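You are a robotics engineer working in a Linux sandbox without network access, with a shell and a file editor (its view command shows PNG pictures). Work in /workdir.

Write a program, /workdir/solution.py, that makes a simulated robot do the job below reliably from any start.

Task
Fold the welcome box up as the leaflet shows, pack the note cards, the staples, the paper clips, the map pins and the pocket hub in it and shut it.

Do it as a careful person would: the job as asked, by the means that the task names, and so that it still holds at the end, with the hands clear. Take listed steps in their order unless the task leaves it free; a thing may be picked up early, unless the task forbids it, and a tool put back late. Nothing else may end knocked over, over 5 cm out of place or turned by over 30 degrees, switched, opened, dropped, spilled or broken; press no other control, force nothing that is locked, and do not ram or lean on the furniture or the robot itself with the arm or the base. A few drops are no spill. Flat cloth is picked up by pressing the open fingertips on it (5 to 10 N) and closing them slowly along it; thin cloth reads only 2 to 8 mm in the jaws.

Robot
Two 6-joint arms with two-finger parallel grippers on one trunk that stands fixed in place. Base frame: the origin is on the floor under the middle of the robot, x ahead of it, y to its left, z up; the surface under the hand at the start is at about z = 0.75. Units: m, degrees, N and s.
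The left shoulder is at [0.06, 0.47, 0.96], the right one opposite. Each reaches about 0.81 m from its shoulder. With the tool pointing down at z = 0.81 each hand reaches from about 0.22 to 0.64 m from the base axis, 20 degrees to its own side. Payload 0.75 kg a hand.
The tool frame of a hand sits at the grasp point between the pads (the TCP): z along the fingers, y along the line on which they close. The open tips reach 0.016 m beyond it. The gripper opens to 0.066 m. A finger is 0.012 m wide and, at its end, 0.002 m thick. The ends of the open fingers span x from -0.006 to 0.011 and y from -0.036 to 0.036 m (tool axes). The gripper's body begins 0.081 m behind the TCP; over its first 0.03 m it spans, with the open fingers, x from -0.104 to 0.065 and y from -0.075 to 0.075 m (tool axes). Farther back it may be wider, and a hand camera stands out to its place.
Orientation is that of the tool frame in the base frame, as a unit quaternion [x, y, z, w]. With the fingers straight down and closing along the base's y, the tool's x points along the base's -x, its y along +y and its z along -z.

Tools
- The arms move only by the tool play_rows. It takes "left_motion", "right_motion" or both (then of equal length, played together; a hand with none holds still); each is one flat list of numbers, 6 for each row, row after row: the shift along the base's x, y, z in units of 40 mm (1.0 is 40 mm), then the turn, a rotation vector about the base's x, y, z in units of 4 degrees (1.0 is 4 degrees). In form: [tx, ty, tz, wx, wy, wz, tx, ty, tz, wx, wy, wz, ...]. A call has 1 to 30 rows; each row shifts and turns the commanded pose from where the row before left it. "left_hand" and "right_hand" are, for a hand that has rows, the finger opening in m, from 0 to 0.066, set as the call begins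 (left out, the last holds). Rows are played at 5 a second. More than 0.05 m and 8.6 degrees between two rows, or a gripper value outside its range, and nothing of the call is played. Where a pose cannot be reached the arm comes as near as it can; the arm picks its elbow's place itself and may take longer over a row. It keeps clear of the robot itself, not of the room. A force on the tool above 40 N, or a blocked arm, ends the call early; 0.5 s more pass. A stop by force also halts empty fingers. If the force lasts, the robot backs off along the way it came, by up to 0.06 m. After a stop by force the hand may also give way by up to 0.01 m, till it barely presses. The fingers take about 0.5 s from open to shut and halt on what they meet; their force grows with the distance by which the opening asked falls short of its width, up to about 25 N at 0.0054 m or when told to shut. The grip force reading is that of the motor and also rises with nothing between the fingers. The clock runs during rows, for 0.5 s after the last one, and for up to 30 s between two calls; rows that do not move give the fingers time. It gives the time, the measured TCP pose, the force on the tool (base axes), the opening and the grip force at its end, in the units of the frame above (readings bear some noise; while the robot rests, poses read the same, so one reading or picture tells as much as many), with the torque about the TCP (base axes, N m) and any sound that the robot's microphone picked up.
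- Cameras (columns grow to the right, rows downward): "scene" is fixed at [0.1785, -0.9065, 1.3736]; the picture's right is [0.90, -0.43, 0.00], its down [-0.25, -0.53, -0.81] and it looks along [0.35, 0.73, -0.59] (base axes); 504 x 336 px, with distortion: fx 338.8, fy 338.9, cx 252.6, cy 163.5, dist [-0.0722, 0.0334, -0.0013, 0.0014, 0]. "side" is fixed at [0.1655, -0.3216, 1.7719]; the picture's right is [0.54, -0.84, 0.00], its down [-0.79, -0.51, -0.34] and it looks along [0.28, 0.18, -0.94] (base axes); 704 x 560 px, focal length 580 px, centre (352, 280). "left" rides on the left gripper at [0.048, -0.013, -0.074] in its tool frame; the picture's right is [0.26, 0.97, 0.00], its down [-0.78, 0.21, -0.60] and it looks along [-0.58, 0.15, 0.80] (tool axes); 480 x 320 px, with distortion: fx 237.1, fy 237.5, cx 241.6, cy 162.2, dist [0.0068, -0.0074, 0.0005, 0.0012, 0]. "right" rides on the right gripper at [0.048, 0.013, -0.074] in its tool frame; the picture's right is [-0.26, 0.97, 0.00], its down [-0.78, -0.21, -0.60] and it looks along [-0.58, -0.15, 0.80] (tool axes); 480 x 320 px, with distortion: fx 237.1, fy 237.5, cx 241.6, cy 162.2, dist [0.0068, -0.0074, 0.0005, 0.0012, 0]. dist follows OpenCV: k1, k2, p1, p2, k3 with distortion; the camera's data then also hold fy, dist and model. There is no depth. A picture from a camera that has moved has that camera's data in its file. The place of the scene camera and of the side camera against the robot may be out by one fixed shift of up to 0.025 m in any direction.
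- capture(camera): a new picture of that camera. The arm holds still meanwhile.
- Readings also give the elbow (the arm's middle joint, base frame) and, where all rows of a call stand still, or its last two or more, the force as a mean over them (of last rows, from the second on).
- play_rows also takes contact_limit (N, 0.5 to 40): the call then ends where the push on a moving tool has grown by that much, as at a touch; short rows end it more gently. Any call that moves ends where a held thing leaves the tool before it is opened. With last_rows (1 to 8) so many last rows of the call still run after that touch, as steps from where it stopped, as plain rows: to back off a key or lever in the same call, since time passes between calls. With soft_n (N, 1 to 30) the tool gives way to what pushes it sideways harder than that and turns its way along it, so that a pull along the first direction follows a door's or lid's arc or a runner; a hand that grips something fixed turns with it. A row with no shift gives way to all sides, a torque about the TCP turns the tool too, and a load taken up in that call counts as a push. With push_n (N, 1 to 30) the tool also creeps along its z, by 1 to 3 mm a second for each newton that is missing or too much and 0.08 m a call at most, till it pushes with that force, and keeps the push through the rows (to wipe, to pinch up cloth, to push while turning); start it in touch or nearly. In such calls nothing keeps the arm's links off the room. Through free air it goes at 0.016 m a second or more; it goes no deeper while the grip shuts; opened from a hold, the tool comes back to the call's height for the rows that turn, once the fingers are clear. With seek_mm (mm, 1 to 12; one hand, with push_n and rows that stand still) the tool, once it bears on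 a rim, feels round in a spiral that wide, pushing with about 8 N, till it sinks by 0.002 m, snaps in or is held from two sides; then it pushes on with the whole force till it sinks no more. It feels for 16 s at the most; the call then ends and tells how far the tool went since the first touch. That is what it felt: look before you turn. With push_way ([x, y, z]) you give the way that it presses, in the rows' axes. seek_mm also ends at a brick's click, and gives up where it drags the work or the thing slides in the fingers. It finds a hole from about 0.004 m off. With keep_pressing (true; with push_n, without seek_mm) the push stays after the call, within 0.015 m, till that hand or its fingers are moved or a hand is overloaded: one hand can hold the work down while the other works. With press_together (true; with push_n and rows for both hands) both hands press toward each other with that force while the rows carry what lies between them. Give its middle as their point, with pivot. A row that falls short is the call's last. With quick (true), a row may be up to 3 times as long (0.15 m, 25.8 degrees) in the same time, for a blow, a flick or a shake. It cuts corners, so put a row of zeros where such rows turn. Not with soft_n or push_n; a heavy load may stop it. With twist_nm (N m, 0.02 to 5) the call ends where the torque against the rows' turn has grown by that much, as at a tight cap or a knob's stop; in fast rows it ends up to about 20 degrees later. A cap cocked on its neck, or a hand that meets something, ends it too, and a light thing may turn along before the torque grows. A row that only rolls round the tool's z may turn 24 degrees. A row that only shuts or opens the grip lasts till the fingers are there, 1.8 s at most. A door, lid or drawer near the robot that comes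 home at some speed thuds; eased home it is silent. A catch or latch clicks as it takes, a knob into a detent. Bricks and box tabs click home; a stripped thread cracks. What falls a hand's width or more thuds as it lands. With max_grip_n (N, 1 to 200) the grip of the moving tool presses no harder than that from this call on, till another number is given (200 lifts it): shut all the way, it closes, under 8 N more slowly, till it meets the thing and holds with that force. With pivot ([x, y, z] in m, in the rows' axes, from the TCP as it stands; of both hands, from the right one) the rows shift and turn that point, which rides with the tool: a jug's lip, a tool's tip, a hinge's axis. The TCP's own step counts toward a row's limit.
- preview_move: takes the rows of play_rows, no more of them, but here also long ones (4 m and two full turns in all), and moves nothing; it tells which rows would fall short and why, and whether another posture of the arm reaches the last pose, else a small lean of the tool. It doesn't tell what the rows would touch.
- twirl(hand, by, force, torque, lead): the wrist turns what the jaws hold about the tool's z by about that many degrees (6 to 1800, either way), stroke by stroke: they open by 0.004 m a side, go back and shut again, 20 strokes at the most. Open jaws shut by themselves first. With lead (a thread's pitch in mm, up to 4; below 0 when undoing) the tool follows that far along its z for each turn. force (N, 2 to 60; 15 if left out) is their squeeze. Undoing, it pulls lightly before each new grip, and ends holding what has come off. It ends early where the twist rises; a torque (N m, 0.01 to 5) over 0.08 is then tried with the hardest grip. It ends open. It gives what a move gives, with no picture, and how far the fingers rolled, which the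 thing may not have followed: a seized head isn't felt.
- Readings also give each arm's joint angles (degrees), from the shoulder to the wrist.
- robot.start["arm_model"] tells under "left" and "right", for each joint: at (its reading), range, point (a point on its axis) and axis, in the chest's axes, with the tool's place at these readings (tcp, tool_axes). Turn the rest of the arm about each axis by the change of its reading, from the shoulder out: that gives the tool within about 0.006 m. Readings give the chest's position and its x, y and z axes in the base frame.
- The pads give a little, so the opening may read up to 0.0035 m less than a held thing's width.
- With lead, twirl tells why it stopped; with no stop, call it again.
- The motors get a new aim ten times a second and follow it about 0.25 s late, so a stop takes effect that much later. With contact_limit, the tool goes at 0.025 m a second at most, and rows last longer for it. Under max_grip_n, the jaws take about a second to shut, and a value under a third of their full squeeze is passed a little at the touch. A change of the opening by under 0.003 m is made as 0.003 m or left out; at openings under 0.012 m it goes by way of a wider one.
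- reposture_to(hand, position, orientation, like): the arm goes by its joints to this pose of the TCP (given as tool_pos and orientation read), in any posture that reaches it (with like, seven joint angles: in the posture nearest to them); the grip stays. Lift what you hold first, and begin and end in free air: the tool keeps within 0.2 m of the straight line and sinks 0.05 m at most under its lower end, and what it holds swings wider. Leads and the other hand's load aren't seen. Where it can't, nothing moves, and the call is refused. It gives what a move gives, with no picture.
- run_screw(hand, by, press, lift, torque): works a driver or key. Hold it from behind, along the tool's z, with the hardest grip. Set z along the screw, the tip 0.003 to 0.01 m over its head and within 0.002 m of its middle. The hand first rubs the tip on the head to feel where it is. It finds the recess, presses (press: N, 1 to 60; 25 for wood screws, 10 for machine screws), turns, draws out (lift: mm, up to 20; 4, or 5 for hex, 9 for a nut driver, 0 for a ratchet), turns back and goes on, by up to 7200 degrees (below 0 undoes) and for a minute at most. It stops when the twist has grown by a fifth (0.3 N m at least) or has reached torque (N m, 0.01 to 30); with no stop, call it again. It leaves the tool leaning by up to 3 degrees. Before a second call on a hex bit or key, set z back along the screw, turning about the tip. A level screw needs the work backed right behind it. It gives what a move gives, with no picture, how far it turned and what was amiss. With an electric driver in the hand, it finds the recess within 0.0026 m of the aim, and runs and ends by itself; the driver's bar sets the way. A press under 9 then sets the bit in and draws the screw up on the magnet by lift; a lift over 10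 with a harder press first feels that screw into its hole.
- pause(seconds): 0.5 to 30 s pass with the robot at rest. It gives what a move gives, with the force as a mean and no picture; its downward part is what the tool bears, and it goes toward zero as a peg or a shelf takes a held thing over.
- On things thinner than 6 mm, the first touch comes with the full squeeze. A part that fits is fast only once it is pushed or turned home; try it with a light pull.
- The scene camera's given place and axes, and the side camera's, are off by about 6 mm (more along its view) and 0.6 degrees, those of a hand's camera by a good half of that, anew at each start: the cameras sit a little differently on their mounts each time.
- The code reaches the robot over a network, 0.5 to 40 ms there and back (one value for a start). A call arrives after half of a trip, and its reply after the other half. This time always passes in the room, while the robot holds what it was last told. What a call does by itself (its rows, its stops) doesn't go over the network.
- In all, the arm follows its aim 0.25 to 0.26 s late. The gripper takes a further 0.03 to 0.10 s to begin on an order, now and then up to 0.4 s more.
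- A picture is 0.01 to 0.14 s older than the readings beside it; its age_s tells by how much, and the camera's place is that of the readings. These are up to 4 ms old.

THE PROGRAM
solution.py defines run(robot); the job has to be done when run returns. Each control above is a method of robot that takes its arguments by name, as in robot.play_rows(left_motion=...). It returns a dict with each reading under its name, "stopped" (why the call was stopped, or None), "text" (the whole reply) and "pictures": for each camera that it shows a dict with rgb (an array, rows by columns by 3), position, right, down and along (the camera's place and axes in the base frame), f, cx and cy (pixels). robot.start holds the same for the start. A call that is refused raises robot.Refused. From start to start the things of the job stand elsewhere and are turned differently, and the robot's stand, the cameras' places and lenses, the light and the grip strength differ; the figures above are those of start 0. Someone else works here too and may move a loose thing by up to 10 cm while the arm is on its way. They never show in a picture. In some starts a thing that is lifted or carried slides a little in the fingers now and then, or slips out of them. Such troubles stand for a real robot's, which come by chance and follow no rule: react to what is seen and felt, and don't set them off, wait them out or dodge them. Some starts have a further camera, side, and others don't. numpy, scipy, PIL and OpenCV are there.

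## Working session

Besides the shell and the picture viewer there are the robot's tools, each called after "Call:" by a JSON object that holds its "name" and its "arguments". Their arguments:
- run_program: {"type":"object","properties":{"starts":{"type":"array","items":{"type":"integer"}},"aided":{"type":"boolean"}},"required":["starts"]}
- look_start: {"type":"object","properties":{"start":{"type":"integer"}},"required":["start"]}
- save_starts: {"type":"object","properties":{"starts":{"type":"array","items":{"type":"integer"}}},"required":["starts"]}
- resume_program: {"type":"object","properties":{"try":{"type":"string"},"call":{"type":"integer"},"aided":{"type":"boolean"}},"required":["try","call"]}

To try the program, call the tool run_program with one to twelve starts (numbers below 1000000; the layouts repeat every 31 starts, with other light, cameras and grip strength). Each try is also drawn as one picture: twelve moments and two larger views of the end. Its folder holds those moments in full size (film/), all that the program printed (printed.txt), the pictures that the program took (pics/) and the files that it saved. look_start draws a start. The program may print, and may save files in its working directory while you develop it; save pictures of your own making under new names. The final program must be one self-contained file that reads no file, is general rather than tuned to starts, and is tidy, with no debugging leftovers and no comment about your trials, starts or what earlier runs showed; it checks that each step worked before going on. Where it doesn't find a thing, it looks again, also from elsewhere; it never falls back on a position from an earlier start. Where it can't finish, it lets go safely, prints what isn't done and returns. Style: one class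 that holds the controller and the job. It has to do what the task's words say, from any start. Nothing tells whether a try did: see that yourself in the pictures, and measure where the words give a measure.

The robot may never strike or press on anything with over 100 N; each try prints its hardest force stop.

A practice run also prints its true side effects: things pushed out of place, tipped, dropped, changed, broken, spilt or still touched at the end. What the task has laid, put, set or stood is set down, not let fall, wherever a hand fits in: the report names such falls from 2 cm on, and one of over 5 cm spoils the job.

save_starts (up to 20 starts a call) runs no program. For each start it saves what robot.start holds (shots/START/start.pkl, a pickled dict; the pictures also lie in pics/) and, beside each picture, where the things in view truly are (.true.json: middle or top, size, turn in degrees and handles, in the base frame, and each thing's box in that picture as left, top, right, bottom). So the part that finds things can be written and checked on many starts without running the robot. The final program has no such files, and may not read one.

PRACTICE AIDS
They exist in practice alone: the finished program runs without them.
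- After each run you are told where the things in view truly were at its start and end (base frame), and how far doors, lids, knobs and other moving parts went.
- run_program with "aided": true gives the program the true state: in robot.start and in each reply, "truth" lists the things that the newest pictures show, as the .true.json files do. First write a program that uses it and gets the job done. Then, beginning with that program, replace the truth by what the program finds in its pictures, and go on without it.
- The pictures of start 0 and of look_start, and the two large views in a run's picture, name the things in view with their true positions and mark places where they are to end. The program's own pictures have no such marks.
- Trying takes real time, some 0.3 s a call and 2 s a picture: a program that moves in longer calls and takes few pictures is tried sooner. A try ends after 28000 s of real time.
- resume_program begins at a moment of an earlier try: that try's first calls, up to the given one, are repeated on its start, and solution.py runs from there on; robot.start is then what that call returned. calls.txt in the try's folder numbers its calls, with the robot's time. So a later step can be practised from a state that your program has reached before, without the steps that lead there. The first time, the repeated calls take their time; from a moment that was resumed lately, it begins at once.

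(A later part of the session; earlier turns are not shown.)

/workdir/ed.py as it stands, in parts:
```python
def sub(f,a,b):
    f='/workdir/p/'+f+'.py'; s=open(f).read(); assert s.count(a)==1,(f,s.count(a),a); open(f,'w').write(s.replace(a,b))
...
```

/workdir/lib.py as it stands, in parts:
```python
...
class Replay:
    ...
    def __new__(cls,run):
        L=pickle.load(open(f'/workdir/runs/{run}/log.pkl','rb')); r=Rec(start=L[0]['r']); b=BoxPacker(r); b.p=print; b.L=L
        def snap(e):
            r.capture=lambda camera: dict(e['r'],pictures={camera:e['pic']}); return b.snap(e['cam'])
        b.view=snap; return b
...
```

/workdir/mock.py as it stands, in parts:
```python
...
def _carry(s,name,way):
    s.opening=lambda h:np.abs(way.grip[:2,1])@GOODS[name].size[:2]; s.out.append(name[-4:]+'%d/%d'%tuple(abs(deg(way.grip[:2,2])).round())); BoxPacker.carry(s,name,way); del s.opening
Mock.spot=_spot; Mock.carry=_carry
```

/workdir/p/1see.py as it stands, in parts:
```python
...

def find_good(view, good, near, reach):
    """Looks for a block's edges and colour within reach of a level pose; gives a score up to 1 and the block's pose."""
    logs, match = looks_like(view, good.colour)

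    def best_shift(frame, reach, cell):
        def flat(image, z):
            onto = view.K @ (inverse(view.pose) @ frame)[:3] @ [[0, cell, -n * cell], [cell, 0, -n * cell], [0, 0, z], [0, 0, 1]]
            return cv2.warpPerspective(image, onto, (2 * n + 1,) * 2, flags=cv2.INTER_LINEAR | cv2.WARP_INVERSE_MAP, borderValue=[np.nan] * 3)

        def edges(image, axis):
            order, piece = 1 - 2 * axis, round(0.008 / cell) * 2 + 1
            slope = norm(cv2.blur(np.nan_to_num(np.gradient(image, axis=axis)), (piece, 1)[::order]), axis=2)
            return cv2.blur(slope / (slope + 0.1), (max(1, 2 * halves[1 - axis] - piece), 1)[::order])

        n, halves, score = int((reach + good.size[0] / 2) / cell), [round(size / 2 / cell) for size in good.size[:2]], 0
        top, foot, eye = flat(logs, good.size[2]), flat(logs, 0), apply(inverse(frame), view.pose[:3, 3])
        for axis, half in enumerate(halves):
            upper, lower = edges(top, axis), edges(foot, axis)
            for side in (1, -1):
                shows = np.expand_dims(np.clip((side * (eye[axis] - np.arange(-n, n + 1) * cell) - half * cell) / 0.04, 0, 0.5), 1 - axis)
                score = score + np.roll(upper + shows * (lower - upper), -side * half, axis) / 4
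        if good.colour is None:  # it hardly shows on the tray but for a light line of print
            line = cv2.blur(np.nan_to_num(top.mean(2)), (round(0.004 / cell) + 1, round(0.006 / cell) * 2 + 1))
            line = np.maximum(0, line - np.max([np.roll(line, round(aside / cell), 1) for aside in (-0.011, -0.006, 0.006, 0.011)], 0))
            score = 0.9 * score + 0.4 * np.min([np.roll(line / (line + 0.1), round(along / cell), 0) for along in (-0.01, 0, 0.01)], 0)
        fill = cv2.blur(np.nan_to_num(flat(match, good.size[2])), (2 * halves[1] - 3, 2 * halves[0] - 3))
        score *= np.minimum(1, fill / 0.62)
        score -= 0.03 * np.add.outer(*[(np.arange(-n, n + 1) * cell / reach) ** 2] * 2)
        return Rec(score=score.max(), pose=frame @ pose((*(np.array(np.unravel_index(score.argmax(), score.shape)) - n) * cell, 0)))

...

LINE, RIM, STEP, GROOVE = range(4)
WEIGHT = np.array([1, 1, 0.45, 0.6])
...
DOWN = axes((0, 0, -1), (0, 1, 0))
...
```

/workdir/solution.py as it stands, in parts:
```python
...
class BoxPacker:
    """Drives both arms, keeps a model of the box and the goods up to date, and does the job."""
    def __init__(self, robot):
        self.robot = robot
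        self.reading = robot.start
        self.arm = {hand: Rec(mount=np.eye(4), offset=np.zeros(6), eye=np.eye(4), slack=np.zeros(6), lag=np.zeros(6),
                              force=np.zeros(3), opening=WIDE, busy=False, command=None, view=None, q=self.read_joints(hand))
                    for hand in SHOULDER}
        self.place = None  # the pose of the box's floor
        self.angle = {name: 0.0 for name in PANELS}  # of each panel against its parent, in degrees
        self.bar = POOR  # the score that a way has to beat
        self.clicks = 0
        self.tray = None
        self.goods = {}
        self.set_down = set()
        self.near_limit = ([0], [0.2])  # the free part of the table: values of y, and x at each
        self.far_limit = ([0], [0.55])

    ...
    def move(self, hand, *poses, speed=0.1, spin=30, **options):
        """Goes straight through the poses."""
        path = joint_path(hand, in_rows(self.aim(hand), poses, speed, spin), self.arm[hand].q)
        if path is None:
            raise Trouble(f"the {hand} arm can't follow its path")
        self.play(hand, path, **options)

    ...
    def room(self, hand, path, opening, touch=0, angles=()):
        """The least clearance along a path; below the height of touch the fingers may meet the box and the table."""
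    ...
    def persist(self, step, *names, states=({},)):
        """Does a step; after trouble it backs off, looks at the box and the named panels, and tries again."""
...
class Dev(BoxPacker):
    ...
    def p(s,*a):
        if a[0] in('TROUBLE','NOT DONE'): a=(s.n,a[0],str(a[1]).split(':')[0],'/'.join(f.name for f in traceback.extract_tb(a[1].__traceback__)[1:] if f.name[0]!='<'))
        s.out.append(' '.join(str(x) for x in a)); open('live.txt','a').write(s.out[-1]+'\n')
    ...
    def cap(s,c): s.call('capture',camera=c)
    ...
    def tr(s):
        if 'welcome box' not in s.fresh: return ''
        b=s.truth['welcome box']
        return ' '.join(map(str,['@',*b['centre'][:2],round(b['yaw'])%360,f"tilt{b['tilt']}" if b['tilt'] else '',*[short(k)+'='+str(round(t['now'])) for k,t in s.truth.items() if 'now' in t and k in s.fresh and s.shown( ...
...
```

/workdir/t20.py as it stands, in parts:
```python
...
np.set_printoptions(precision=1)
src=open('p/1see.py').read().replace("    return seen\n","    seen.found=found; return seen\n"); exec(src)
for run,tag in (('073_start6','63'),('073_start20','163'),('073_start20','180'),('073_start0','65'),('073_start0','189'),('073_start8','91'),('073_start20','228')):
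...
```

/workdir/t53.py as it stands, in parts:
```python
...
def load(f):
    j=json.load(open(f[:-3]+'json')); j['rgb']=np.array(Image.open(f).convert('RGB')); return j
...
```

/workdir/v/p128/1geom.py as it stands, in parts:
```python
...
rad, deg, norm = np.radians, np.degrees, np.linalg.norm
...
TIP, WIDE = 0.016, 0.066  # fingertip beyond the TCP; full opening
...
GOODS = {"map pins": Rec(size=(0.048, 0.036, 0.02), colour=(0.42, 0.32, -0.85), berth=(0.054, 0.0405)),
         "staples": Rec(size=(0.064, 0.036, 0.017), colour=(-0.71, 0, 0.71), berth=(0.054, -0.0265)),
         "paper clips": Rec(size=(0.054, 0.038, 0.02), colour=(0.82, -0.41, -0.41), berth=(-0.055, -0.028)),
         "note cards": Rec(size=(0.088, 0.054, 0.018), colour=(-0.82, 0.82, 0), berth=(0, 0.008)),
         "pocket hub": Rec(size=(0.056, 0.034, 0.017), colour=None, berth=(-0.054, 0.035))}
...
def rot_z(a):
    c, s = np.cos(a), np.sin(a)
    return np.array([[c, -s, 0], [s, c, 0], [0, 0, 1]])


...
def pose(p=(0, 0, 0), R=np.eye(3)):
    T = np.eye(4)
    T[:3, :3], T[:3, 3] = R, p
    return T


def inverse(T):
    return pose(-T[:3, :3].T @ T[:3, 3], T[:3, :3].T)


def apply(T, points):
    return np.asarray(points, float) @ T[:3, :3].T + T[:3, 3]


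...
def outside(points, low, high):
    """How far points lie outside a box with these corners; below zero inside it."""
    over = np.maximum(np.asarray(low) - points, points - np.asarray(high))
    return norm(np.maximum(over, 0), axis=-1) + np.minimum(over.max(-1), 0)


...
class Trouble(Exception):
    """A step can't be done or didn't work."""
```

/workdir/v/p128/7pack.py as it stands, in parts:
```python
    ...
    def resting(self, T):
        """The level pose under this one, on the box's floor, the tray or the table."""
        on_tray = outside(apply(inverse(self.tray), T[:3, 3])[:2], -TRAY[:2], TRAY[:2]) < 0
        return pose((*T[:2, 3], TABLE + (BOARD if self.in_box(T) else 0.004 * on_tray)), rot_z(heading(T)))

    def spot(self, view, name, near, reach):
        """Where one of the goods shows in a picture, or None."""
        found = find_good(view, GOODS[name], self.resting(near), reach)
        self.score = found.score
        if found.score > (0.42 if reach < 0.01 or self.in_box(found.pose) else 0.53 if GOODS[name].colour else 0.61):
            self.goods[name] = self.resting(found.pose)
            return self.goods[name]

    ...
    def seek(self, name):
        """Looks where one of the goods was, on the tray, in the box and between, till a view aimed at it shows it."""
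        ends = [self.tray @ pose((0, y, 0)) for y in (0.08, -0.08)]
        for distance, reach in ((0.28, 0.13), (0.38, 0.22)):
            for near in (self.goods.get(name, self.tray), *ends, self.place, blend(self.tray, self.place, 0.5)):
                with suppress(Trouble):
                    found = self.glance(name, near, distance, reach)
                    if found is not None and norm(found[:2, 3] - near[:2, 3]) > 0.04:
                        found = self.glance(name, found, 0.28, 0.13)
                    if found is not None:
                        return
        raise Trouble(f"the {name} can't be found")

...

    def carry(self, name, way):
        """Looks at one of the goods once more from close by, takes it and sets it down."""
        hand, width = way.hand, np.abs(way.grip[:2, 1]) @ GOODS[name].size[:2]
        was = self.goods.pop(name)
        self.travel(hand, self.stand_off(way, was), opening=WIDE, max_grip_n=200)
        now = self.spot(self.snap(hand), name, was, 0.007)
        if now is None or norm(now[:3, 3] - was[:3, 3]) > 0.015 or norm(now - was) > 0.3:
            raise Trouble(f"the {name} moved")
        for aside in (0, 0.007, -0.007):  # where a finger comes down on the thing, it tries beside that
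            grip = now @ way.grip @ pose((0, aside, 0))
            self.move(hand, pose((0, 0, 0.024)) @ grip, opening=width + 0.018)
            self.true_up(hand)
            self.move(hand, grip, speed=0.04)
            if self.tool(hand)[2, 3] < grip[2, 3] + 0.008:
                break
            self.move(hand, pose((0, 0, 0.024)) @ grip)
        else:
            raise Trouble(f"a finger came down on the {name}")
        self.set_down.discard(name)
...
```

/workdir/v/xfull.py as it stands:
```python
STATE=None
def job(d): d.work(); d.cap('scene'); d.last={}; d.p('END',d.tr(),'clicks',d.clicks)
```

```bash
cd /workdir && python3 - <<'E'
from ed import *
import re
s=open('p/1see.py').read()
a=s.index('def find_good'); b=s.index('LINE, RIM, STEP, GROOVE = range')
f=s[a:b].replace('def find_good(view, good, near, reach)','def find_good(view, colour, size, near, reach)').replace('[round(size / 2 / cell) for size in good.size[:2]]','[round(side / 2 / cell) for side in size[:2]]').replace('good.colour','colour').replace('good.size','size')
open('p/1see.py','w').write(s[:a]+f+s[b:])
sub('2arm',"        self.goods = {}\n","        self.goods = {}  # their poses, as far as they are known\n        self.size = {name: np.array(good.size) for name, good in GOODS.items()}  # as they lie\n")
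sub('7pack',"find_good(view, GOODS[name], self.resting(near), reach)","find_good(view, GOODS[name].colour, self.size[name], self.resting(near), reach)")
s=open('p/7pack.py').read().replace('GOODS[name].size','self.size[name]'); open('p/7pack.py','w').write(s)
sub('7pack','''        raise Trouble(f"the {name} can't be found")''','''        self.size[name] = self.size[name][[0, 2, 1]]  # the next search takes it to have tipped over
        raise Trouble(f"the {name} can't be found")''')
sub('7pack','''    def carry(self, name, way):''','''    def finger_room(self, grip, width):
        """How far each open finger may stand from a thing of this width without coming down on its neighbours."""
        tips = apply(grip, [[(x, side * width / 2, TIP) for x in (-0.006, 0.011)] for side in (1, -1)])
        gaps = [outside(apply(inverse(T), tips) * (1, 1, 0), -self.size[name] / 2, self.size[name] / 2).min(1) for name, T in self.goods.items()]
        return np.clip(np.min([*gaps, (1, 1)], 0) / 2 - 0.002, 0.0035, 0.009)

    def carry(self, name, way):''')
sub('7pack','''        for aside in (0, 0.007, -0.007):  # where a finger comes down on the thing, it tries beside that
            grip = now @ way.grip @ pose((0, aside, 0))
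            self.move(hand, pose((0, 0, 0.024)) @ grip, opening=width + 0.018)''','''        room = self.finger_room(now @ way.grip, width)
        for aside in (0, 0.8 * room[0], -0.8 * room[1]):  # where a finger comes down on the thing, it tries beside that
            grip = now @ way.grip @ pose((0, aside + (room[0] - room[1]) / 2, 0))
            self.move(hand, pose((0, 0, 0.024)) @ grip, opening=width + room.sum())''')
E
cat > p/x.py <<'E'
STATE=('128_start254',868)
def job(d):
    for name in GOODS: d.persist(partial(d.pack,name),"back wall","lid")
    d.cap('scene'); d.p('END',d.tr())
E
./mk; grep -n "def apply" -A4 p/1geom.py; python3 - <<'E'
from lib import *
import solution as S
st=pickle.load(open('runs/128_start254/states.pkl','rb'))[868]
b=S.BoxPacker.__new__(S.BoxPacker); b.__dict__.update(st); b.size={n:np.array(g.size) for n,g in GOODS.items()}
for t in (0,180):
    T=pose((.4235,.376,.754),rot_z(rad(-99+t)))@pose((0,0,.02),DOWN); print(T[:3,1],b.finger_room(T,.036))
E
```

```text
103:def apply(T, points):
104-    return np.asarray(points, float) @ T[:3, :3].T + T[:3, 3]
105-
106-
107-def unit(v):
[ 0.9877 -0.1564  0.    ] [0.009  0.0035]
[-0.9877  0.1564  0.    ] [0.0035 0.009 ]
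```

Call:
{"name": "resume_program", "arguments": {"try": "128_start254", "call": 868, "aided": true}}

```text
start 254: the program ran to its end; ended at 1937 s after 94 calls; force stops 0; side effects: none; picture: runs/129_start254/film.png
truly, at the start (base frame, m): welcome box middle [0.338, -0.095, 0.751], turned -176.0 degrees; note cards middle [0.398, 0.166, 0.763], turned 179.0 degrees; welcome box inside top [0.338, -0.097, 0.753], turned -176.0 degrees; staples middle [0.432, 0.25, 0.762], turned -96.0 degrees; paper clips middle [0.366, 0.253, 0.764], turned -91.0 degrees; map pins middle [0.443, 0.346, 0.764], turned -98.0 degrees; pocket hub middle [0.376, 0.349, 0.762], turned -92.0 degrees; goods tray middle [0.405, 0.264, 0.754], turned 176.0 degrees; welcome box front wall middle [0.331, 0.01, 0.751], turned to -0.0 degrees (shut 90.0, open 0.0); welcome box wall top middle [0.329, 0.037, 0.751], turned to -0.0 degrees (shut 90.0, open 0.0); welcome box right front ear middle [0.206, 0.003, 0.751], turned to -0.0 degrees (shut 90.0, open 0.0); welcome box inner wall middle [0.327, 0.064, 0.751], turned to -0.0 degrees (shut 90.0, open 0.0); welcome box right side middle [0.213, -0.104, 0.751], turned to 0.0 degrees (shut 90.0, open 0.0); welcome box left front ear middle [0.456, 0.021, 0.751], turned to -0.0 degrees (shut 90.0, open 0.0); welcome box back wall middle [0.346, -0.201, 0.751], turned to -0.0 degrees (shut 90.0, open 0.0); welcome box left side middle [0.464, -0.087, 0.751], turned to 0.0 degrees (shut 90.0, open 0.0)
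truly, at the end (base frame, m): welcome box middle [0.389, -0.011, 0.751], turned -173.0 degrees; note cards middle [0.389, -0.017, 0.762], turned -83.0 degrees; welcome box inside top [0.389, -0.012, 0.753], turned -173.0 degrees; staples middle [0.331, 0.008, 0.761], turned -84.0 degrees; paper clips middle [0.445, 0.021, 0.763], turned -79.0 degrees; map pins middle [0.342, -0.056, 0.763], turned -83.0 degrees; pocket hub middle [0.448, -0.04, 0.761], turned -83.0 degrees; welcome box wall top middle [0.379, 0.067, 0.799], turned to 91.1 degrees (shut 90.0, open 0.0); welcome box inner wall middle [0.38, 0.063, 0.776], turned to 88.0 degrees (shut 90.0, open 0.0); welcome box front wall middle [0.379, 0.07, 0.776], turned to 89.4 degrees (shut 90.0, open 0.0); welcome box right front ear middle [0.308, 0.058, 0.775], turned to 89.6 degrees (shut 90.0, open 0.0); welcome box left front ear middle [0.451, 0.076, 0.775], turned to 89.6 degrees (shut 90.0, open 0.0); welcome box lid flap middle [0.419, -0.248, 0.894], turned to 54.9 degrees (shut 90.0, open 0.0); welcome box right side middle [0.289, -0.023, 0.776], turned to 91.6 degrees (shut 90.0, open 0.0); welcome box left side middle [0.489, 0.002, 0.776], turned to 90.9 degrees (shut 90.0, open 0.0); welcome box right back ear middle [0.325, -0.097, 0.775], turned to 90.2 degrees (shut 90.0, open 0.0)
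truly, parts that move: welcome box front wall turns from 90 (shut) to 0 (open) degrees: -0 at the start, -1.9 to 90.9 on the way, 89.4 at the end; welcome box wall top turns from 90 (shut) to 0 (open) degrees: -0 at the start, -0.1 to 98.5 on the way, 91.1 at the end; welcome box right front ear turns from 90 (shut) to 0 (open) degrees: -0 at the start, -65.6 to 148 on the way, 89.6 at the end; welcome box inner wall turns from 90 (shut) to 0 (open) degrees: -0 at the start, -1 to 109.5 on the way, 88 at the end; welcome box right side turns from 90 (shut) to 0 (open) degrees: 0 at the start, 0 to 156.5 on the way, 91.6 at the end; welcome box left front ear turns from 90 (shut) to 0 (open) degrees: -0 at the start, -46.9 to 147.1 on the way, 89.6 at the end; welcome box back wall turns from 90 (shut) to 0 (open) degrees: -0 at the start, -2.4 to 86.6 on the way, 38 at the end; welcome box left side turns from 90 (shut) to 0 (open) degrees: 0 at the start, 0 to 151.3 on the way, 90.9 at the end
```

```bash
cd /workdir && cat runs/129_start254/out.txt | grep -v " look " ; cat > p/x.py <<'E'
STATE=('128_start254',933)
def job(d):
    d.persist(partial(d.pack,'pocket hub'),"back wall","lid")
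    d.persist(d.shut, "back wall", "lid", "lid flap")
    d.cap('scene'); d.last={}; d.p('END',d.tr())
E
./mk
```

```text
872 spot mp 0.86 -0.6 1.3 -0.6 
874 spot mp 0.89 -2.3 3.6 0.4 
carry left -5 [29.  0.]
878 spot mp 0.83 -2.5 2.6 0.4 
889 spot mp 0.77 0.4 1.6 0.1 in [53. 39. 13.] 90 t0
891 spot s 0.73 -2.6 4.5 -0.6 
carry left -2 [0. 0.]
893 spot s 0.84 -1.8 2.4 0.4 
904 spot s 0.78 -0.1 0.8 0.9 in [ 53. -25.  11.] 89 t0
906 spot pc 0.80 -3.2 3.5 0.4 
carry left -6 [-18.   0.]
909 spot pc 0.83 -1.3 2.3 0.4 
920 spot pc 0.60 -1.2 2.6 -2.3 in [-55. -25.  13.] 91 t0
922 spot nc 0.78 -2.5 5.0 0.4 
carry left -4 [29. -0.]
924 spot nc 0.81 -0.7 1.9 -0.6 
935 spot nc 0.63 -0.9 2.4 0.5 in [-1.  7. 12.] 89 t0
937 spot ph 0.85 -2.7 1.6 0.4 
shift to [ 0.388 -0.007] 187
carry left -7 [29. -0.]
950 spot ph 0.86 -1.7 2.6 -0.6 
961 spot ph 0.83 -0.8 3.6 0.4 in [-55.  36.  11.] 90 t0
END @ 0.389 -0.011 187 
real 172 cpu 9 sim 1936.9 calls 962
```

Call:
{"name": "resume_program", "arguments": {"try": "128_start254", "call": 933, "aided": true}}

```text
start 254: the program ran to its end; ended at 2076 s after 112 calls; force stops 0; side effects: none; picture: runs/130_start254/film.png
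truly, at the start (base frame, m): welcome box middle [0.338, -0.095, 0.751], turned -176.0 degrees; note cards middle [0.398, 0.166, 0.763], turned 179.0 degrees; welcome box inside top [0.338, -0.097, 0.753], turned -176.0 degrees; staples middle [0.432, 0.25, 0.762], turned -96.0 degrees; paper clips middle [0.366, 0.253, 0.764], turned -91.0 degrees; map pins middle [0.443, 0.346, 0.764], turned -98.0 degrees; pocket hub middle [0.376, 0.349, 0.762], turned -92.0 degrees; goods tray middle [0.405, 0.264, 0.754], turned 176.0 degrees; welcome box front wall middle [0.331, 0.01, 0.751], turned to -0.0 degrees (shut 90.0, open 0.0); welcome box wall top middle [0.329, 0.037, 0.751], turned to -0.0 degrees (shut 90.0, open 0.0); welcome box right front ear middle [0.206, 0.003, 0.751], turned to -0.0 degrees (shut 90.0, open 0.0); welcome box inner wall middle [0.327, 0.064, 0.751], turned to -0.0 degrees (shut 90.0, open 0.0); welcome box right side middle [0.213, -0.104, 0.751], turned to 0.0 degrees (shut 90.0, open 0.0); welcome box left front ear middle [0.456, 0.021, 0.751], turned to -0.0 degrees (shut 90.0, open 0.0); welcome box back wall middle [0.346, -0.201, 0.751], turned to -0.0 degrees (shut 90.0, open 0.0); welcome box left side middle [0.464, -0.087, 0.751], turned to 0.0 degrees (shut 90.0, open 0.0)
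truly, at the end (base frame, m): welcome box middle [0.366, -0.002, 0.751], turned -172.0 degrees; note cards middle [0.366, -0.008, 0.762], turned -82.0 degrees; welcome box inside top [0.366, -0.004, 0.753], turned -172.0 degrees; staples middle [0.308, 0.017, 0.761], turned -85.0 degrees; paper clips middle [0.418, 0.033, 0.763], turned -81.0 degrees; map pins middle [0.317, -0.05, 0.763], turned -83.0 degrees; pocket hub middle [0.425, -0.04, 0.77], turned -83.0 degrees; welcome box right back ear middle [0.303, -0.089, 0.775], turned to 90.0 degrees (shut 90.0, open 0.0); welcome box wall top middle [0.355, 0.076, 0.799], turned to 91.1 degrees (shut 90.0, open 0.0); welcome box back wall middle [0.377, -0.084, 0.776], turned to 87.3 degrees (shut 90.0, open 0.0); welcome box right lid wing middle [0.272, -0.018, 0.783], turned to 95.6 degrees (shut 90.0, open 0.0); welcome box lid middle [0.367, -0.009, 0.802], turned to 91.0 degrees (shut 90.0, open 0.0); welcome box lid flap middle [0.356, 0.068, 0.784], turned to 88.3 degrees (shut 90.0, open 0.0); welcome box right side middle [0.266, -0.016, 0.776], turned to 91.6 degrees (shut 90.0, open 0.0); welcome box front wall middle [0.355, 0.079, 0.776], turned to 89.4 degrees (shut 90.0, open 0.0); welcome box left back ear middle [0.45, -0.069, 0.775], turned to 89.8 degrees (shut 90.0, open 0.0)
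truly, parts that move: welcome box front wall turns from 90 (shut) to 0 (open) degrees: -0 at the start, -0 to 89.7 on the way, 89.4 at the end; welcome box wall top turns from 90 (shut) to 0 (open) degrees: -0 at the start, -0 to 91.2 on the way, 91.1 at the end; welcome box right front ear turns from 90 (shut) to 0 (open) degrees: -0 at the start, -0 to -0 on the way, -0 at the end; welcome box inner wall turns from 90 (shut) to 0 (open) degrees: -0 at the start, -0 to 88 on the way, 88 at the end; welcome box right side turns from 90 (shut) to 0 (open) degrees: 0 at the start, 0 to 91.6 on the way, 91.6 at the end; welcome box left front ear turns from 90 (shut) to 0 (open) degrees: -0 at the start, -0 to -0 on the way, -0 at the end; welcome box back wall turns from 90 (shut) to 0 (open) degrees: -0 at the start, -0 to 90.6 on the way, 87.3 at the end; welcome box left side turns from 90 (shut) to 0 (open) degrees: 0 at the start, 0 to 91.5 on the way, 91.1 at the end
```

```bash
cd /workdir && cat runs/130_start254/out.txt
```

```text
937 spot ph 0.48 False 
939 spot ph 0.41 False 
941 spot ph 0.47 False 
943 spot ph 0.34 False 
945 spot ph 0.50 34.1 -285.6 86.2 
947 spot ph 0.40 False 
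949 spot ph 0.54 False 
951 spot ph 0.56 False 
953 spot ph 0.48 False 
955 spot ph 0.38 False 
957 spot ph 0.51 False 
957 TROUBLE the pocket hub can't be found pack/pack/seek
959 look r  49 0.75 err -0.2 3.7 0.0 lf-3 rs-3 @ 0.426 -0.004 188 
961 spot ph 0.49 -62.8 -326.6 -3.8 
963 spot ph 0.48 -61.6 -323.7 -13.8 
shift to [ 0.371 -0.004] 188
973 look r  38 0.65 err 0.7 1.7 0.2 rs-3 @ 0.367 -0.005 188  bw=38
973 look r  37 0.65 err 0.7 1.8 0.2 rs-3 @ 0.367 -0.005 188 
carry right -1 [10.  0.]
975 spot ph 0.25 False 
975 TROUBLE the pocket hub moved pack/pack/carry
980 look r  45 0.68 err 1.0 -0.0 -0.4 l+3 lf-3 rs-3 @ 0.367 -0.005 188 
980 look r  45 0.68 err 1.0 -0.0 -0.4 l+3 lf-3 rs-3 @ 0.367 -0.005 188 
982 spot ph 0.50 False 
984 spot ph 0.52 False 
986 spot ph 0.61 -4.2 6.9 2.4 
carry left -5 [-29.   0.]
988 spot ph 0.56 0.5 8.9 0.4 
1000 look l  38 0.78 err -0.8 2.8 -0.0 lf-3 rs-3 @ 0.367 -0.005 188 
1000 spot ph 0.57 -1.2 3.4 -1.2 in [-53.  45.  20.] 89 t90
shut right -9
lid 89 0.99 0.31
END @ 0.366 -0.002 188  fw=89 wt=91 rs=92 bw=87 lf=88 l=91 rlw=96 rbe=90 lbe=90
real 263 cpu 14 sim 2075.7 calls 1045
```

```bash
cd /workdir && cp v/xfull.py p/x.py && sed -i 's/GOODS\[name\].size\[:2\]/s.size[name][:2]/' mock.py && ./fin && cp solution.py v/clean131.py && rm -rf v/p131 && cp -r p v/p131 && python3 -m pyflakes solution.py 2>&1 | head
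```

```text
1931 lines; >120: 0 >140: 0
python3.13: No module named pyflakes
```

Call:
{"name": "run_program", "arguments": {"starts": [311,313,314,319,320,321,322,323,324,325,326,327], "aided": false}}

```text
start 311: the program ran to its end; ended at 1955 s after 961 calls; force stops 0; side effects: none; picture: runs/131_start311/film.png
truly, at the start (base frame, m): welcome box middle [0.381, -0.199, 0.751], turned 158.0 degrees; note cards middle [0.443, 0.074, 0.763], turned 122.0 degrees; welcome box inside top [0.38, -0.201, 0.753], turned 158.0 degrees; staples middle [0.532, 0.092, 0.762], turned -153.0 degrees; paper clips middle [0.498, 0.148, 0.764], turned -148.0 degrees; map pins middle [0.618, 0.136, 0.764], turned -155.0 degrees; pocket hub middle [0.583, 0.194, 0.762], turned -149.0 degrees; welcome box right front ear middle [0.305, -0.053, 0.751], turned to -0.0 degrees (shut 90.0, open 0.0); welcome box right side middle [0.264, -0.152, 0.751], turned to 0.0 degrees (shut 90.0, open 0.0); welcome box front wall middle [0.421, -0.101, 0.751], turned to -0.0 degrees (shut 90.0, open 0.0); welcome box wall top middle [0.431, -0.076, 0.751], turned to -0.0 degrees (shut 90.0, open 0.0); welcome box inner wall middle [0.441, -0.051, 0.751], turned to -0.0 degrees (shut 90.0, open 0.0); welcome box right back ear middle [0.225, -0.25, 0.751], turned to 0.0 degrees (shut 90.0, open 0.0); welcome box back wall middle [0.342, -0.297, 0.751], turned to -0.0 degrees (shut 90.0, open 0.0); welcome box left front ear middle [0.538, -0.146, 0.751], turned to -0.0 degrees (shut 90.0, open 0.0); welcome box left side middle [0.498, -0.246, 0.751], turned to 0.0 degrees (shut 90.0, open 0.0)
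truly, at the end (base frame, m): welcome box middle [0.315, -0.098, 0.751], turned -179.0 degrees; note cards middle [0.313, -0.108, 0.762], turned 91.0 degrees; welcome box inside top [0.315, -0.1, 0.753], turned -179.0 degrees; staples middle [0.258, -0.073, 0.761], turned 90.0 degrees; paper clips middle [0.366, -0.069, 0.763], turned 90.0 degrees; map pins middle [0.259, -0.142, 0.763], turned 91.0 degrees; pocket hub middle [0.369, -0.138, 0.761], turned 92.0 degrees; welcome box back wall middle [0.316, -0.181, 0.776], turned to 87.4 degrees (shut 90.0, open 0.0); welcome box left back ear middle [0.39, -0.176, 0.775], turned to 90.2 degrees (shut 90.0, open 0.0); welcome box right back ear middle [0.242, -0.177, 0.775], turned to 90.3 degrees (shut 90.0, open 0.0); welcome box lid middle [0.315, -0.105, 0.8], turned to 92.0 degrees (shut 90.0, open 0.0); welcome box left lid wing middle [0.41, -0.101, 0.782], turned to 96.0 degrees (shut 90.0, open 0.0); welcome box right lid wing middle [0.22, -0.103, 0.782], turned to 95.7 degrees (shut 90.0, open 0.0); welcome box left side middle [0.416, -0.097, 0.776], turned to 91.6 degrees (shut 90.0, open 0.0); welcome box right side middle [0.214, -0.099, 0.776], turned to 91.6 degrees (shut 90.0, open 0.0); box leaflet middle [0.733, -0.388, 0.883], turned -95.0 degrees
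truly, parts that move: welcome box right front ear turns from 90 (shut) to 0 (open) degrees: -0 at the start, -63.2 to 147.5 on the way, 89.6 at the end; welcome box right side turns from 90 (shut) to 0 (open) degrees: 0 at the start, 0 to 155.6 on the way, 91.6 at the end; welcome box front wall turns from 90 (shut) to 0 (open) degrees: -0 at the start, -3.6 to 91 on the way, 89.4 at the end; welcome box wall top turns from 90 (shut) to 0 (open) degrees: -0 at the start, -0 to 98.8 on the way, 91.3 at the end; welcome box inner wall turns from 90 (shut) to 0 (open) degrees: -0 at the start, -0 to 110.1 on the way, 87.8 at the end; welcome box right back ear turns from 90 (shut) to 0 (open) degrees: 0 at the start, -63.2 to 154 on the way, 90.3 at the end; welcome box back wall turns from 90 (shut) to 0 (open) degrees: -0 at the start, -1.1 to 90.6 on the way, 87.4 at the end; welcome box left front ear turns from 90 (shut) to 0 (open) degrees: -0 at the start, -64.1 to 147.4 on the way, 89.6 at the end

start 313: the program ran to its end; ended at 2025 s after 1004 calls; force stops 0; side effects: none; picture: runs/131_start313/film.png
truly, at the start (base frame, m): welcome box middle [0.397, -0.19, 0.751], turned 154.0 degrees; note cards middle [0.479, 0.195, 0.763], turned 59.0 degrees; welcome box inside top [0.396, -0.191, 0.753], turned 154.0 degrees; staples middle [0.534, 0.124, 0.762], turned 144.0 degrees; paper clips middle [0.57, 0.18, 0.764], turned 149.0 degrees; map pins middle [0.613, 0.067, 0.764], turned 142.0 degrees; pocket hub middle [0.649, 0.125, 0.762], turned 148.0 degrees; welcome box right side middle [0.284, -0.135, 0.751], turned to 0.0 degrees (shut 90.0, open 0.0); welcome box right front ear middle [0.331, -0.038, 0.751],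 turned to -0.0 degrees (shut 90.0, open 0.0); welcome box front wall middle [0.443, -0.095, 0.751], turned to -0.0 degrees (shut 90.0, open 0.0); goods tray middle [0.56, 0.141, 0.754], turned 56.0 degrees; welcome box right back ear middle [0.238, -0.229, 0.751], turned to 0.0 degrees (shut 90.0, open 0.0); welcome box wall top middle [0.455, -0.07, 0.751], turned to -0.0 degrees (shut 90.0, open 0.0); welcome box back wall middle [0.35, -0.285, 0.751], turned to -0.0 degrees (shut 90.0, open 0.0); welcome box inner wall middle [0.467, -0.046, 0.751], turned to 0.0 degrees (shut 90.0, open 0.0); welcome box left side middle [0.509, -0.245, 0.751], turned to 0.0 degrees (shut 90.0, open 0.0)
truly, at the end (base frame, m): welcome box middle [0.399, -0.021, 0.751], turned -173.0 degrees; note cards middle [0.395, -0.028, 0.762], turned 98.0 degrees; welcome box inside top [0.399, -0.023, 0.753], turned -173.0 degrees; staples middle [0.34, -0.006, 0.761], turned 95.0 degrees; paper clips middle [0.451, 0.011, 0.763], turned 100.0 degrees; map pins middle [0.351, -0.07, 0.763], turned 97.0 degrees; pocket hub middle [0.456, -0.05, 0.761], turned 98.0 degrees; welcome box right back ear middle [0.335, -0.108, 0.775], turned to 90.3 degrees (shut 90.0, open 0.0); welcome box back wall middle [0.409, -0.103, 0.776], turned to 87.2 degrees (shut 90.0, open 0.0); box leaflet middle [0.697, -0.335, 0.883], turned -107.0 degrees; welcome box wall top middle [0.389, 0.057, 0.8], turned to 90.2 degrees (shut 90.0, open 0.0); welcome box left back ear middle [0.482, -0.089, 0.775], turned to 89.9 degrees (shut 90.0, open 0.0); welcome box front wall middle [0.388, 0.06, 0.776], turned to 89.4 degrees (shut 90.0, open 0.0); welcome box lid flap middle [0.39, 0.049, 0.786], turned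 to 88.7 degrees (shut 90.0, open 0.0); welcome box inner wall middle [0.389, 0.053, 0.776], turned to 89.0 degrees (shut 90.0, open 0.0); goods tray middle [0.557, 0.143, 0.754], turned 56.0 degrees
truly, parts that move: welcome box right side turns from 90 (shut) to 0 (open) degrees: 0 at the start, 0 to 149.8 on the way, 91.4 at the end; welcome box right front ear turns from 90 (shut) to 0 (open) degrees: -0 at the start, -42 to 149.7 on the way, 89.6 at the end; welcome box front wall turns from 90 (shut) to 0 (open) degrees: -0 at the start, -2.4 to 90.7 on the way, 89.4 at the end; welcome box right back ear turns from 90 (shut) to 0 (open) degrees: 0 at the start, -42 to 155 on the way, 90.3 at the end; welcome box wall top turns from 90 (shut) to 0 (open) degrees: -0 at the start, -0.1 to 98.3 on the way, 90.2 at the end; welcome box back wall turns from 90 (shut) to 0 (open) degrees: -0 at the start, -1.1 to 90.6 on the way, 87.2 at the end; welcome box inner wall turns from 90 (shut) to 0 (open) degrees: 0 at the start, -0.9 to 109.7 on the way, 89 at the end; welcome box left side turns from 90 (shut) to 0 (open) degrees: 0 at the start, 0 to 161.2 on the way, 91.4 at the end

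start 314: the program ran to its end; ended at 1891 s after 931 calls; force stops 0; side effects: none; picture: runs/131_start314/film.png
truly, at the start (base frame, m): welcome box middle [0.356, -0.099, 0.751], turned 137.0 degrees; note cards middle [0.5, 0.336, 0.763], turned 58.0 degrees; welcome box inside top [0.355, -0.1, 0.753], turned 137.0 degrees; staples middle [0.554, 0.264, 0.762], turned 143.0 degrees; paper clips middle [0.59, 0.32, 0.764], turned 148.0 degrees; map pins middle [0.632, 0.206, 0.764], turned 141.0 degrees; pocket hub middle [0.669, 0.263, 0.762], turned 147.0 degrees; welcome box front wall middle [0.429, -0.022, 0.751], turned to -0.0 degrees (shut 90.0, open 0.0); welcome box right side middle [0.265, -0.012, 0.751], turned to 0.0 degrees (shut 90.0, open 0.0); welcome box wall top middle [0.448, -0.002, 0.751], turned to -0.0 degrees (shut 90.0, open 0.0); welcome box right front ear middle [0.339, 0.066, 0.751], turned to -0.0 degrees (shut 90.0, open 0.0); welcome box inner wall middle [0.466, 0.018, 0.751], turned to -0.0 degrees (shut 90.0, open 0.0); welcome box back wall middle [0.284, -0.176, 0.751], turned to -0.0 degrees (shut 90.0, open 0.0); welcome box right back ear middle [0.193, -0.089, 0.751], turned to 0.0 degrees (shut 90.0, open 0.0); welcome box left side middle [0.448, -0.185, 0.751], turned to 0.0 degrees (shut 90.0, open 0.0); welcome box left front ear middle [0.521, -0.107, 0.751], turned to -0.0 degrees (shut 90.0, open 0.0)
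truly, at the end (base frame, m): welcome box middle [0.404, 0.011, 0.751], turned -174.0 degrees; note cards middle [0.401, 0.005, 0.762], turned 96.0 degrees; staples middle [0.343, 0.03, 0.761], turned 95.0 degrees; paper clips middle [0.46, 0.04, 0.763], turned 98.0 degrees; map pins middle [0.352, -0.032, 0.763], turned 97.0 degrees; pocket hub middle [0.464, -0.029, 0.761], turned 95.0 degrees; goods tray middle [0.58, 0.28, 0.754], turned 55.0 degrees; welcome box wall top middle [0.396, 0.089, 0.8], turned to 90.3 degrees (shut 90.0, open 0.0); welcome box front wall middle [0.395, 0.092, 0.776], turned to 89.4 degrees (shut 90.0, open 0.0); welcome box right front ear middle [0.325, 0.081, 0.775], turned to 89.6 degrees (shut 90.0, open 0.0); welcome box lid flap middle [0.397, 0.081, 0.785], turned to 88.4 degrees (shut 90.0, open 0.0); welcome box inner wall middle [0.396, 0.085, 0.776], turned to 88.8 degrees (shut 90.0, open 0.0); welcome box right back ear middle [0.34, -0.075, 0.775], turned to 90.3 degrees (shut 90.0, open 0.0); welcome box left front ear middle [0.467, 0.097, 0.775], turned to 89.6 degrees (shut 90.0, open 0.0); welcome box back wall middle [0.413, -0.071, 0.776], turned to 87.3 degrees (shut 90.0, open 0.0); welcome box left back ear middle [0.487, -0.059, 0.775], turned to 89.8 degrees (shut 90.0, open 0.0)
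truly, parts that move: welcome box front wall turns from 90 (shut) to 0 (open) degrees: -0 at the start, -2.3 to 91.1 on the way, 89.4 at the end; welcome box right side turns from 90 (shut) to 0 (open) degrees: 0 at the start, 0 to 156.9 on the way, 91.6 at the end; welcome box wall top turns from 90 (shut) to 0 (open) degrees: -0 at the start, -0.2 to 98.6 on the way, 90.3 at the end; welcome box right front ear turns from 90 (shut) to 0 (open) degrees: -0 at the start, -67.5 to 147.7 on the way, 89.6 at the end; welcome box inner wall turns from 90 (shut) to 0 (open) degrees: -0 at the start, -0 to 109.8 on the way, 88.8 at the end; welcome box back wall turns from 90 (shut) to 0 (open) degrees: -0 at the start, -2.9 to 90.6 on the way, 87.3 at the end; welcome box right back ear turns from 90 (shut) to 0 (open) degrees: 0 at the start, -67.5 to 153.9 on the way, 90.3 at the end; welcome box left side turns from 90 (shut) to 0 (open) degrees: 0 at the start, 0 to 155.6 on the way, 90.9 at the end

start 319: the program ran to its end; ended at 2074 s after 1017 calls; force stops 0; side effects: none; picture: runs/131_start319/film.png
truly, at the start (base frame, m): welcome box middle [0.336, -0.223, 0.751], turned -166.0 degrees; note cards middle [0.459, 0.167, 0.763], turned 36.0 degrees; welcome box inside top [0.336, -0.225, 0.753], turned -166.0 degrees; staples middle [0.483, 0.079, 0.762], turned 121.0 degrees; paper clips middle [0.537, 0.117, 0.764], turned 126.0 degrees; map pins middle [0.532, -0.004, 0.764], turned 119.0 degrees; pocket hub middle [0.588, 0.035, 0.762], turned 125.0 degrees; welcome box front wall middle [0.311, -0.12, 0.751], turned to -0.0 degrees (shut 90.0, open 0.0); welcome box wall top middle [0.305, -0.093, 0.751], turned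 to -0.0 degrees (shut 90.0, open 0.0); welcome box inner wall middle [0.298, -0.067, 0.751], turned to 0.0 degrees (shut 90.0, open 0.0); welcome box left front ear middle [0.433, -0.089, 0.751], turned to -0.0 degrees (shut 90.0, open 0.0); welcome box right front ear middle [0.189, -0.148, 0.751], turned to -0.0 degrees (shut 90.0, open 0.0); welcome box left side middle [0.458, -0.193, 0.751], turned to 0.0 degrees (shut 90.0, open 0.0); welcome box right side middle [0.214, -0.252, 0.751], turned to 0.0 degrees (shut 90.0, open 0.0); welcome box back wall middle [0.361, -0.326, 0.751], turned to -0.0 degrees (shut 90.0, open 0.0); goods tray middle [0.513, 0.084, 0.754], turned 33.0 degrees
truly, at the end (base frame, m): welcome box middle [0.322, -0.052, 0.751], turned -175.0 degrees; note cards middle [0.318, -0.06, 0.762], turned 94.0 degrees; welcome box inside top [0.322, -0.053, 0.753], turned -175.0 degrees; staples middle [0.264, -0.034, 0.761], turned 94.0 degrees; paper clips middle [0.376, -0.022, 0.763], turned 97.0 degrees; map pins middle [0.273, -0.099, 0.763], turned 96.0 degrees; pocket hub middle [0.379, -0.083, 0.761], turned 93.0 degrees; welcome box back wall middle [0.329, -0.134, 0.776], turned to 87.5 degrees (shut 90.0, open 0.0); welcome box right back ear middle [0.255, -0.135, 0.775], turned to 90.6 degrees (shut 90.0, open 0.0); welcome box left back ear middle [0.402, -0.123, 0.775], turned to 90.5 degrees (shut 90.0, open 0.0); box leaflet middle [0.679, -0.382, 0.883], turned -102.0 degrees; welcome box lid middle [0.323, -0.059, 0.799], turned to 92.7 degrees (shut 90.0, open 0.0); welcome box right lid wing middle [0.227, -0.064, 0.781], turned to 93.7 degrees (shut 90.0, open 0.0); welcome box right side middle [0.222, -0.06, 0.776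], turned to 91.5 degrees (shut 90.0, open 0.0); welcome box left lid wing middle [0.417, -0.048, 0.781], turned to 96.1 degrees (shut 90.0, open 0.0); welcome box left side middle [0.423, -0.044, 0.776], turned to 90.8 degrees (shut 90.0, open 0.0)
truly, parts that move: welcome box front wall turns from 90 (shut) to 0 (open) degrees: -0 at the start, -2.8 to 90.7 on the way, 89.4 at the end; welcome box wall top turns from 90 (shut) to 0 (open) degrees: -0 at the start, -0.1 to 98.5 on the way, 91.9 at the end; welcome box inner wall turns from 90 (shut) to 0 (open) degrees: 0 at the start, -0.9 to 109.6 on the way, 87.3 at the end; welcome box left front ear turns from 90 (shut) to 0 (open) degrees: -0 at the start, -54.1 to 147.5 on the way, 89.6 at the end; welcome box right front ear turns from 90 (shut) to 0 (open) degrees: -0 at the start, -49.1 to 147.4 on the way, 89.6 at the end; welcome box left side turns from 90 (shut) to 0 (open) degrees: 0 at the start, 0 to 153.3 on the way, 90.8 at the end; welcome box right side turns from 90 (shut) to 0 (open) degrees: 0 at the start, 0 to 151.8 on the way, 91.5 at the end; welcome box back wall turns from 90 (shut) to 0 (open) degrees: -0 at the start, -1.1 to 90.6 on the way, 87.5 at the end

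start 320: the program ran to its end; ended at 2148 s after 1072 calls; force stops 0; side effects: none; picture: runs/131_start320/film.png
truly, at the start (base frame, m): welcome box middle [0.379, -0.212, 0.751], turned 179.0 degrees; note cards middle [0.508, 0.101, 0.763], turned 173.0 degrees; welcome box inside top [0.379, -0.214, 0.753], turned 179.0 degrees; staples middle [0.55, 0.182, 0.762], turned -102.0 degrees; paper clips middle [0.484, 0.191, 0.764], turned -97.0 degrees; map pins middle [0.57, 0.277, 0.764], turned -104.0 degrees; pocket hub middle [0.503, 0.286, 0.762], turned -98.0 degrees; welcome box right front ear middle [0.255, -0.103, 0.751], turned to -0.0 degrees (shut 90.0, open 0.0); welcome box right side middle [0.253, -0.211, 0.751], turned to 0.0 degrees (shut 90.0, open 0.0); welcome box front wall middle [0.38, -0.106, 0.751], turned to -0.0 degrees (shut 90.0, open 0.0); welcome box wall top middle [0.38, -0.079, 0.751], turned to -0.0 degrees (shut 90.0, open 0.0); welcome box inner wall middle [0.381, -0.052, 0.751], turned to -0.0 degrees (shut 90.0, open 0.0); goods tray middle [0.524, 0.198, 0.754], turned 170.0 degrees; welcome box right back ear middle [0.253, -0.316, 0.751], turned to 0.0 degrees (shut 90.0, open 0.0); welcome box back wall middle [0.378, -0.318, 0.751], turned to -0.0 degrees (shut 90.0, open 0.0); welcome box left front ear middle [0.506, -0.106, 0.751], turned to -0.0 degrees (shut 90.0, open 0.0)
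truly, at the end (base frame, m): welcome box middle [0.359, -0.048, 0.751], turned -172.0 degrees; note cards middle [0.36, -0.061, 0.762], turned 98.0 degrees; welcome box inside top [0.359, -0.05, 0.753], turned -172.0 degrees; staples middle [0.298, -0.031, 0.761], turned -83.0 degrees; paper clips middle [0.408, -0.012, 0.763], turned -84.0 degrees; map pins middle [0.308, -0.093, 0.763], turned -82.0 degrees; pocket hub middle [0.421, -0.083, 0.761], turned -84.0 degrees; welcome box right back ear middle [0.296, -0.136, 0.775], turned to 90.3 degrees (shut 90.0, open 0.0); welcome box back wall middle [0.37, -0.13, 0.776], turned to 87.4 degrees (shut 90.0, open 0.0); goods tray middle [0.525, 0.206, 0.754], turned 171.0 degrees; welcome box left back ear middle [0.443, -0.116, 0.775], turned to 90.2 degrees (shut 90.0, open 0.0); welcome box lid middle [0.36, -0.055, 0.799], turned to 92.7 degrees (shut 90.0, open 0.0); welcome box right lid wing middle [0.265, -0.066, 0.781], turned to 95.8 degrees (shut 90.0, open 0.0); welcome box right side middle [0.259, -0.062, 0.776], turned to 91.6 degrees (shut 90.0, open 0.0); box leaflet middle [0.725, -0.325, 0.883], turned -88.0 degrees; welcome box wall top middle [0.348, 0.029, 0.799], turned to 92.7 degrees (shut 90.0, open 0.0)
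truly, parts that move: welcome box right front ear turns from 90 (shut) to 0 (open) degrees: -0 at the start, -64 to 147.2 on the way, 89.6 at the end; welcome box right side turns from 90 (shut) to 0 (open) degrees: 0 at the start, 0 to 156 on the way, 91.6 at the end; welcome box front wall turns from 90 (shut) to 0 (open) degrees: -0 at the start, -3.3 to 90.7 on the way, 89.4 at the end; welcome box wall top turns from 90 (shut) to 0 (open) degrees: -0 at the start, -0 to 98.7 on the way, 92.7 at the end; welcome box inner wall turns from 90 (shut) to 0 (open) degrees: -0 at the start, -0 to 109.3 on the way, 86.4 at the end; welcome box right back ear turns from 90 (shut) to 0 (open) degrees: 0 at the start, -64 to 154 on the way, 90.3 at the end; welcome box back wall turns from 90 (shut) to 0 (open) degrees: -0 at the start, -1 to 90.6 on the way, 87.4 at the end; welcome box left front ear turns from 90 (shut) to 0 (open) degrees: -0 at the start, -66.2 to 147.6 on the way, 89.6 at the end

start 321: the program ran to its end; ended at 1950 s after 964 calls; force stops 0; side effects: none; picture: runs/131_start321/film.png
truly, at the start (base frame, m): welcome box middle [0.484, -0.318, 0.751], turned 31.0 degrees; note cards middle [0.48, 0.163, 0.763], turned 78.0 degrees; welcome box inside top [0.483, -0.317, 0.753], turned 31.0 degrees; staples middle [0.556, 0.113, 0.762], turned 163.0 degrees; paper clips middle [0.571, 0.178, 0.764], turned 168.0 degrees; map pins middle [0.648, 0.084, 0.764], turned 161.0 degrees; pocket hub middle [0.664, 0.15, 0.762], turned 167.0 degrees; welcome box lid middle [0.379, -0.14, 0.751], turned to -0.0 degrees (shut 90.0, open 0.0); welcome box left lid wing middle [0.278, -0.196, 0.751], turned to 0.0 degrees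 (shut 90.0, open 0.0); welcome box lid flap middle [0.331, -0.058, 0.751], turned to 0.0 degrees (shut 90.0, open 0.0); welcome box back wall middle [0.43, -0.227, 0.751], turned to -0.0 degrees (shut 90.0, open 0.0); welcome box left back ear middle [0.323, -0.291, 0.751], turned to 0.0 degrees (shut 90.0, open 0.0); welcome box right lid wing middle [0.477, -0.079, 0.751], turned to 0.0 degrees (shut 90.0, open 0.0); welcome box right back ear middle [0.539, -0.164, 0.751], turned to 0.0 degrees (shut 90.0, open 0.0); goods tray middle [0.575, 0.137, 0.754], turned 75.0 degrees; welcome box left side middle [0.376, -0.382, 0.751], turned to 0.0 degrees (shut 90.0, open 0.0)
truly, at the end (base frame, m): welcome box middle [0.385, -0.031, 0.751], turned -178.0 degrees; note cards middle [0.379, -0.044, 0.762], turned 91.0 degrees; welcome box inside top [0.385, -0.032, 0.753], turned -178.0 degrees; staples middle [0.327, -0.01, 0.761], turned 89.0 degrees; paper clips middle [0.443, -0.004, 0.763], turned 97.0 degrees; map pins middle [0.335, -0.086, 0.763], turned 91.0 degrees; pocket hub middle [0.439, -0.071, 0.761], turned 93.0 degrees; welcome box right back ear middle [0.314, -0.112, 0.775], turned to 89.6 degrees (shut 90.0, open 0.0); welcome box back wall middle [0.388, -0.113, 0.776], turned to 87.4 degrees (shut 90.0, open 0.0); welcome box left back ear middle [0.462, -0.106, 0.775], turned to 89.6 degrees (shut 90.0, open 0.0); welcome box lid middle [0.385, -0.038, 0.8], turned to 92.3 degrees (shut 90.0, open 0.0); welcome box wall top middle [0.382, 0.048, 0.8], turned to 90.6 degrees (shut 90.0, open 0.0); welcome box right lid wing middle [0.291, -0.039, 0.782], turned to 98.8 degrees (shut 90.0, open 0.0); welcome box front wall middle [0.382,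 0.051, 0.776], turned to 89.4 degrees (shut 90.0, open 0.0); welcome box right side middle [0.284, -0.035, 0.776], turned to 91.6 degrees (shut 90.0, open 0.0); welcome box right front ear middle [0.31, 0.045, 0.775], turned to 89.6 degrees (shut 90.0, open 0.0)
truly, parts that move: welcome box lid turns from 90 (shut) to 0 (open) degrees: -0 at the start, -1.5 to 92.3 on the way, 92.3 at the end; welcome box left lid wing turns from 90 (shut) to 0 (open) degrees: 0 at the start, 0 to 164.9 on the way, 97.8 at the end; welcome box lid flap turns from 90 (shut) to 0 (open) degrees: 0 at the start, 0 to 111.1 on the way, 87.3 at the end; welcome box back wall turns from 90 (shut) to 0 (open) degrees: -0 at the start, -2.1 to 90.6 on the way, 87.4 at the end; welcome box left back ear turns from 90 (shut) to 0 (open) degrees: 0 at the start, -47.2 to 154.4 on the way, 89.6 at the end; welcome box right lid wing turns from 90 (shut) to 0 (open) degrees: 0 at the start, 0 to 166.7 on the way, 98.8 at the end; welcome box right back ear turns from 90 (shut) to 0 (open) degrees: 0 at the start, -60 to 154.3 on the way, 89.6 at the end; welcome box left side turns from 90 (shut) to 0 (open) degrees: 0 at the start, 0 to 151.4 on the way, 91 at the end

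start 322: the program ran to its end; ended at 2094 s after 1013 calls; force stops 0; side effects: none; picture: runs/131_start322/film.png
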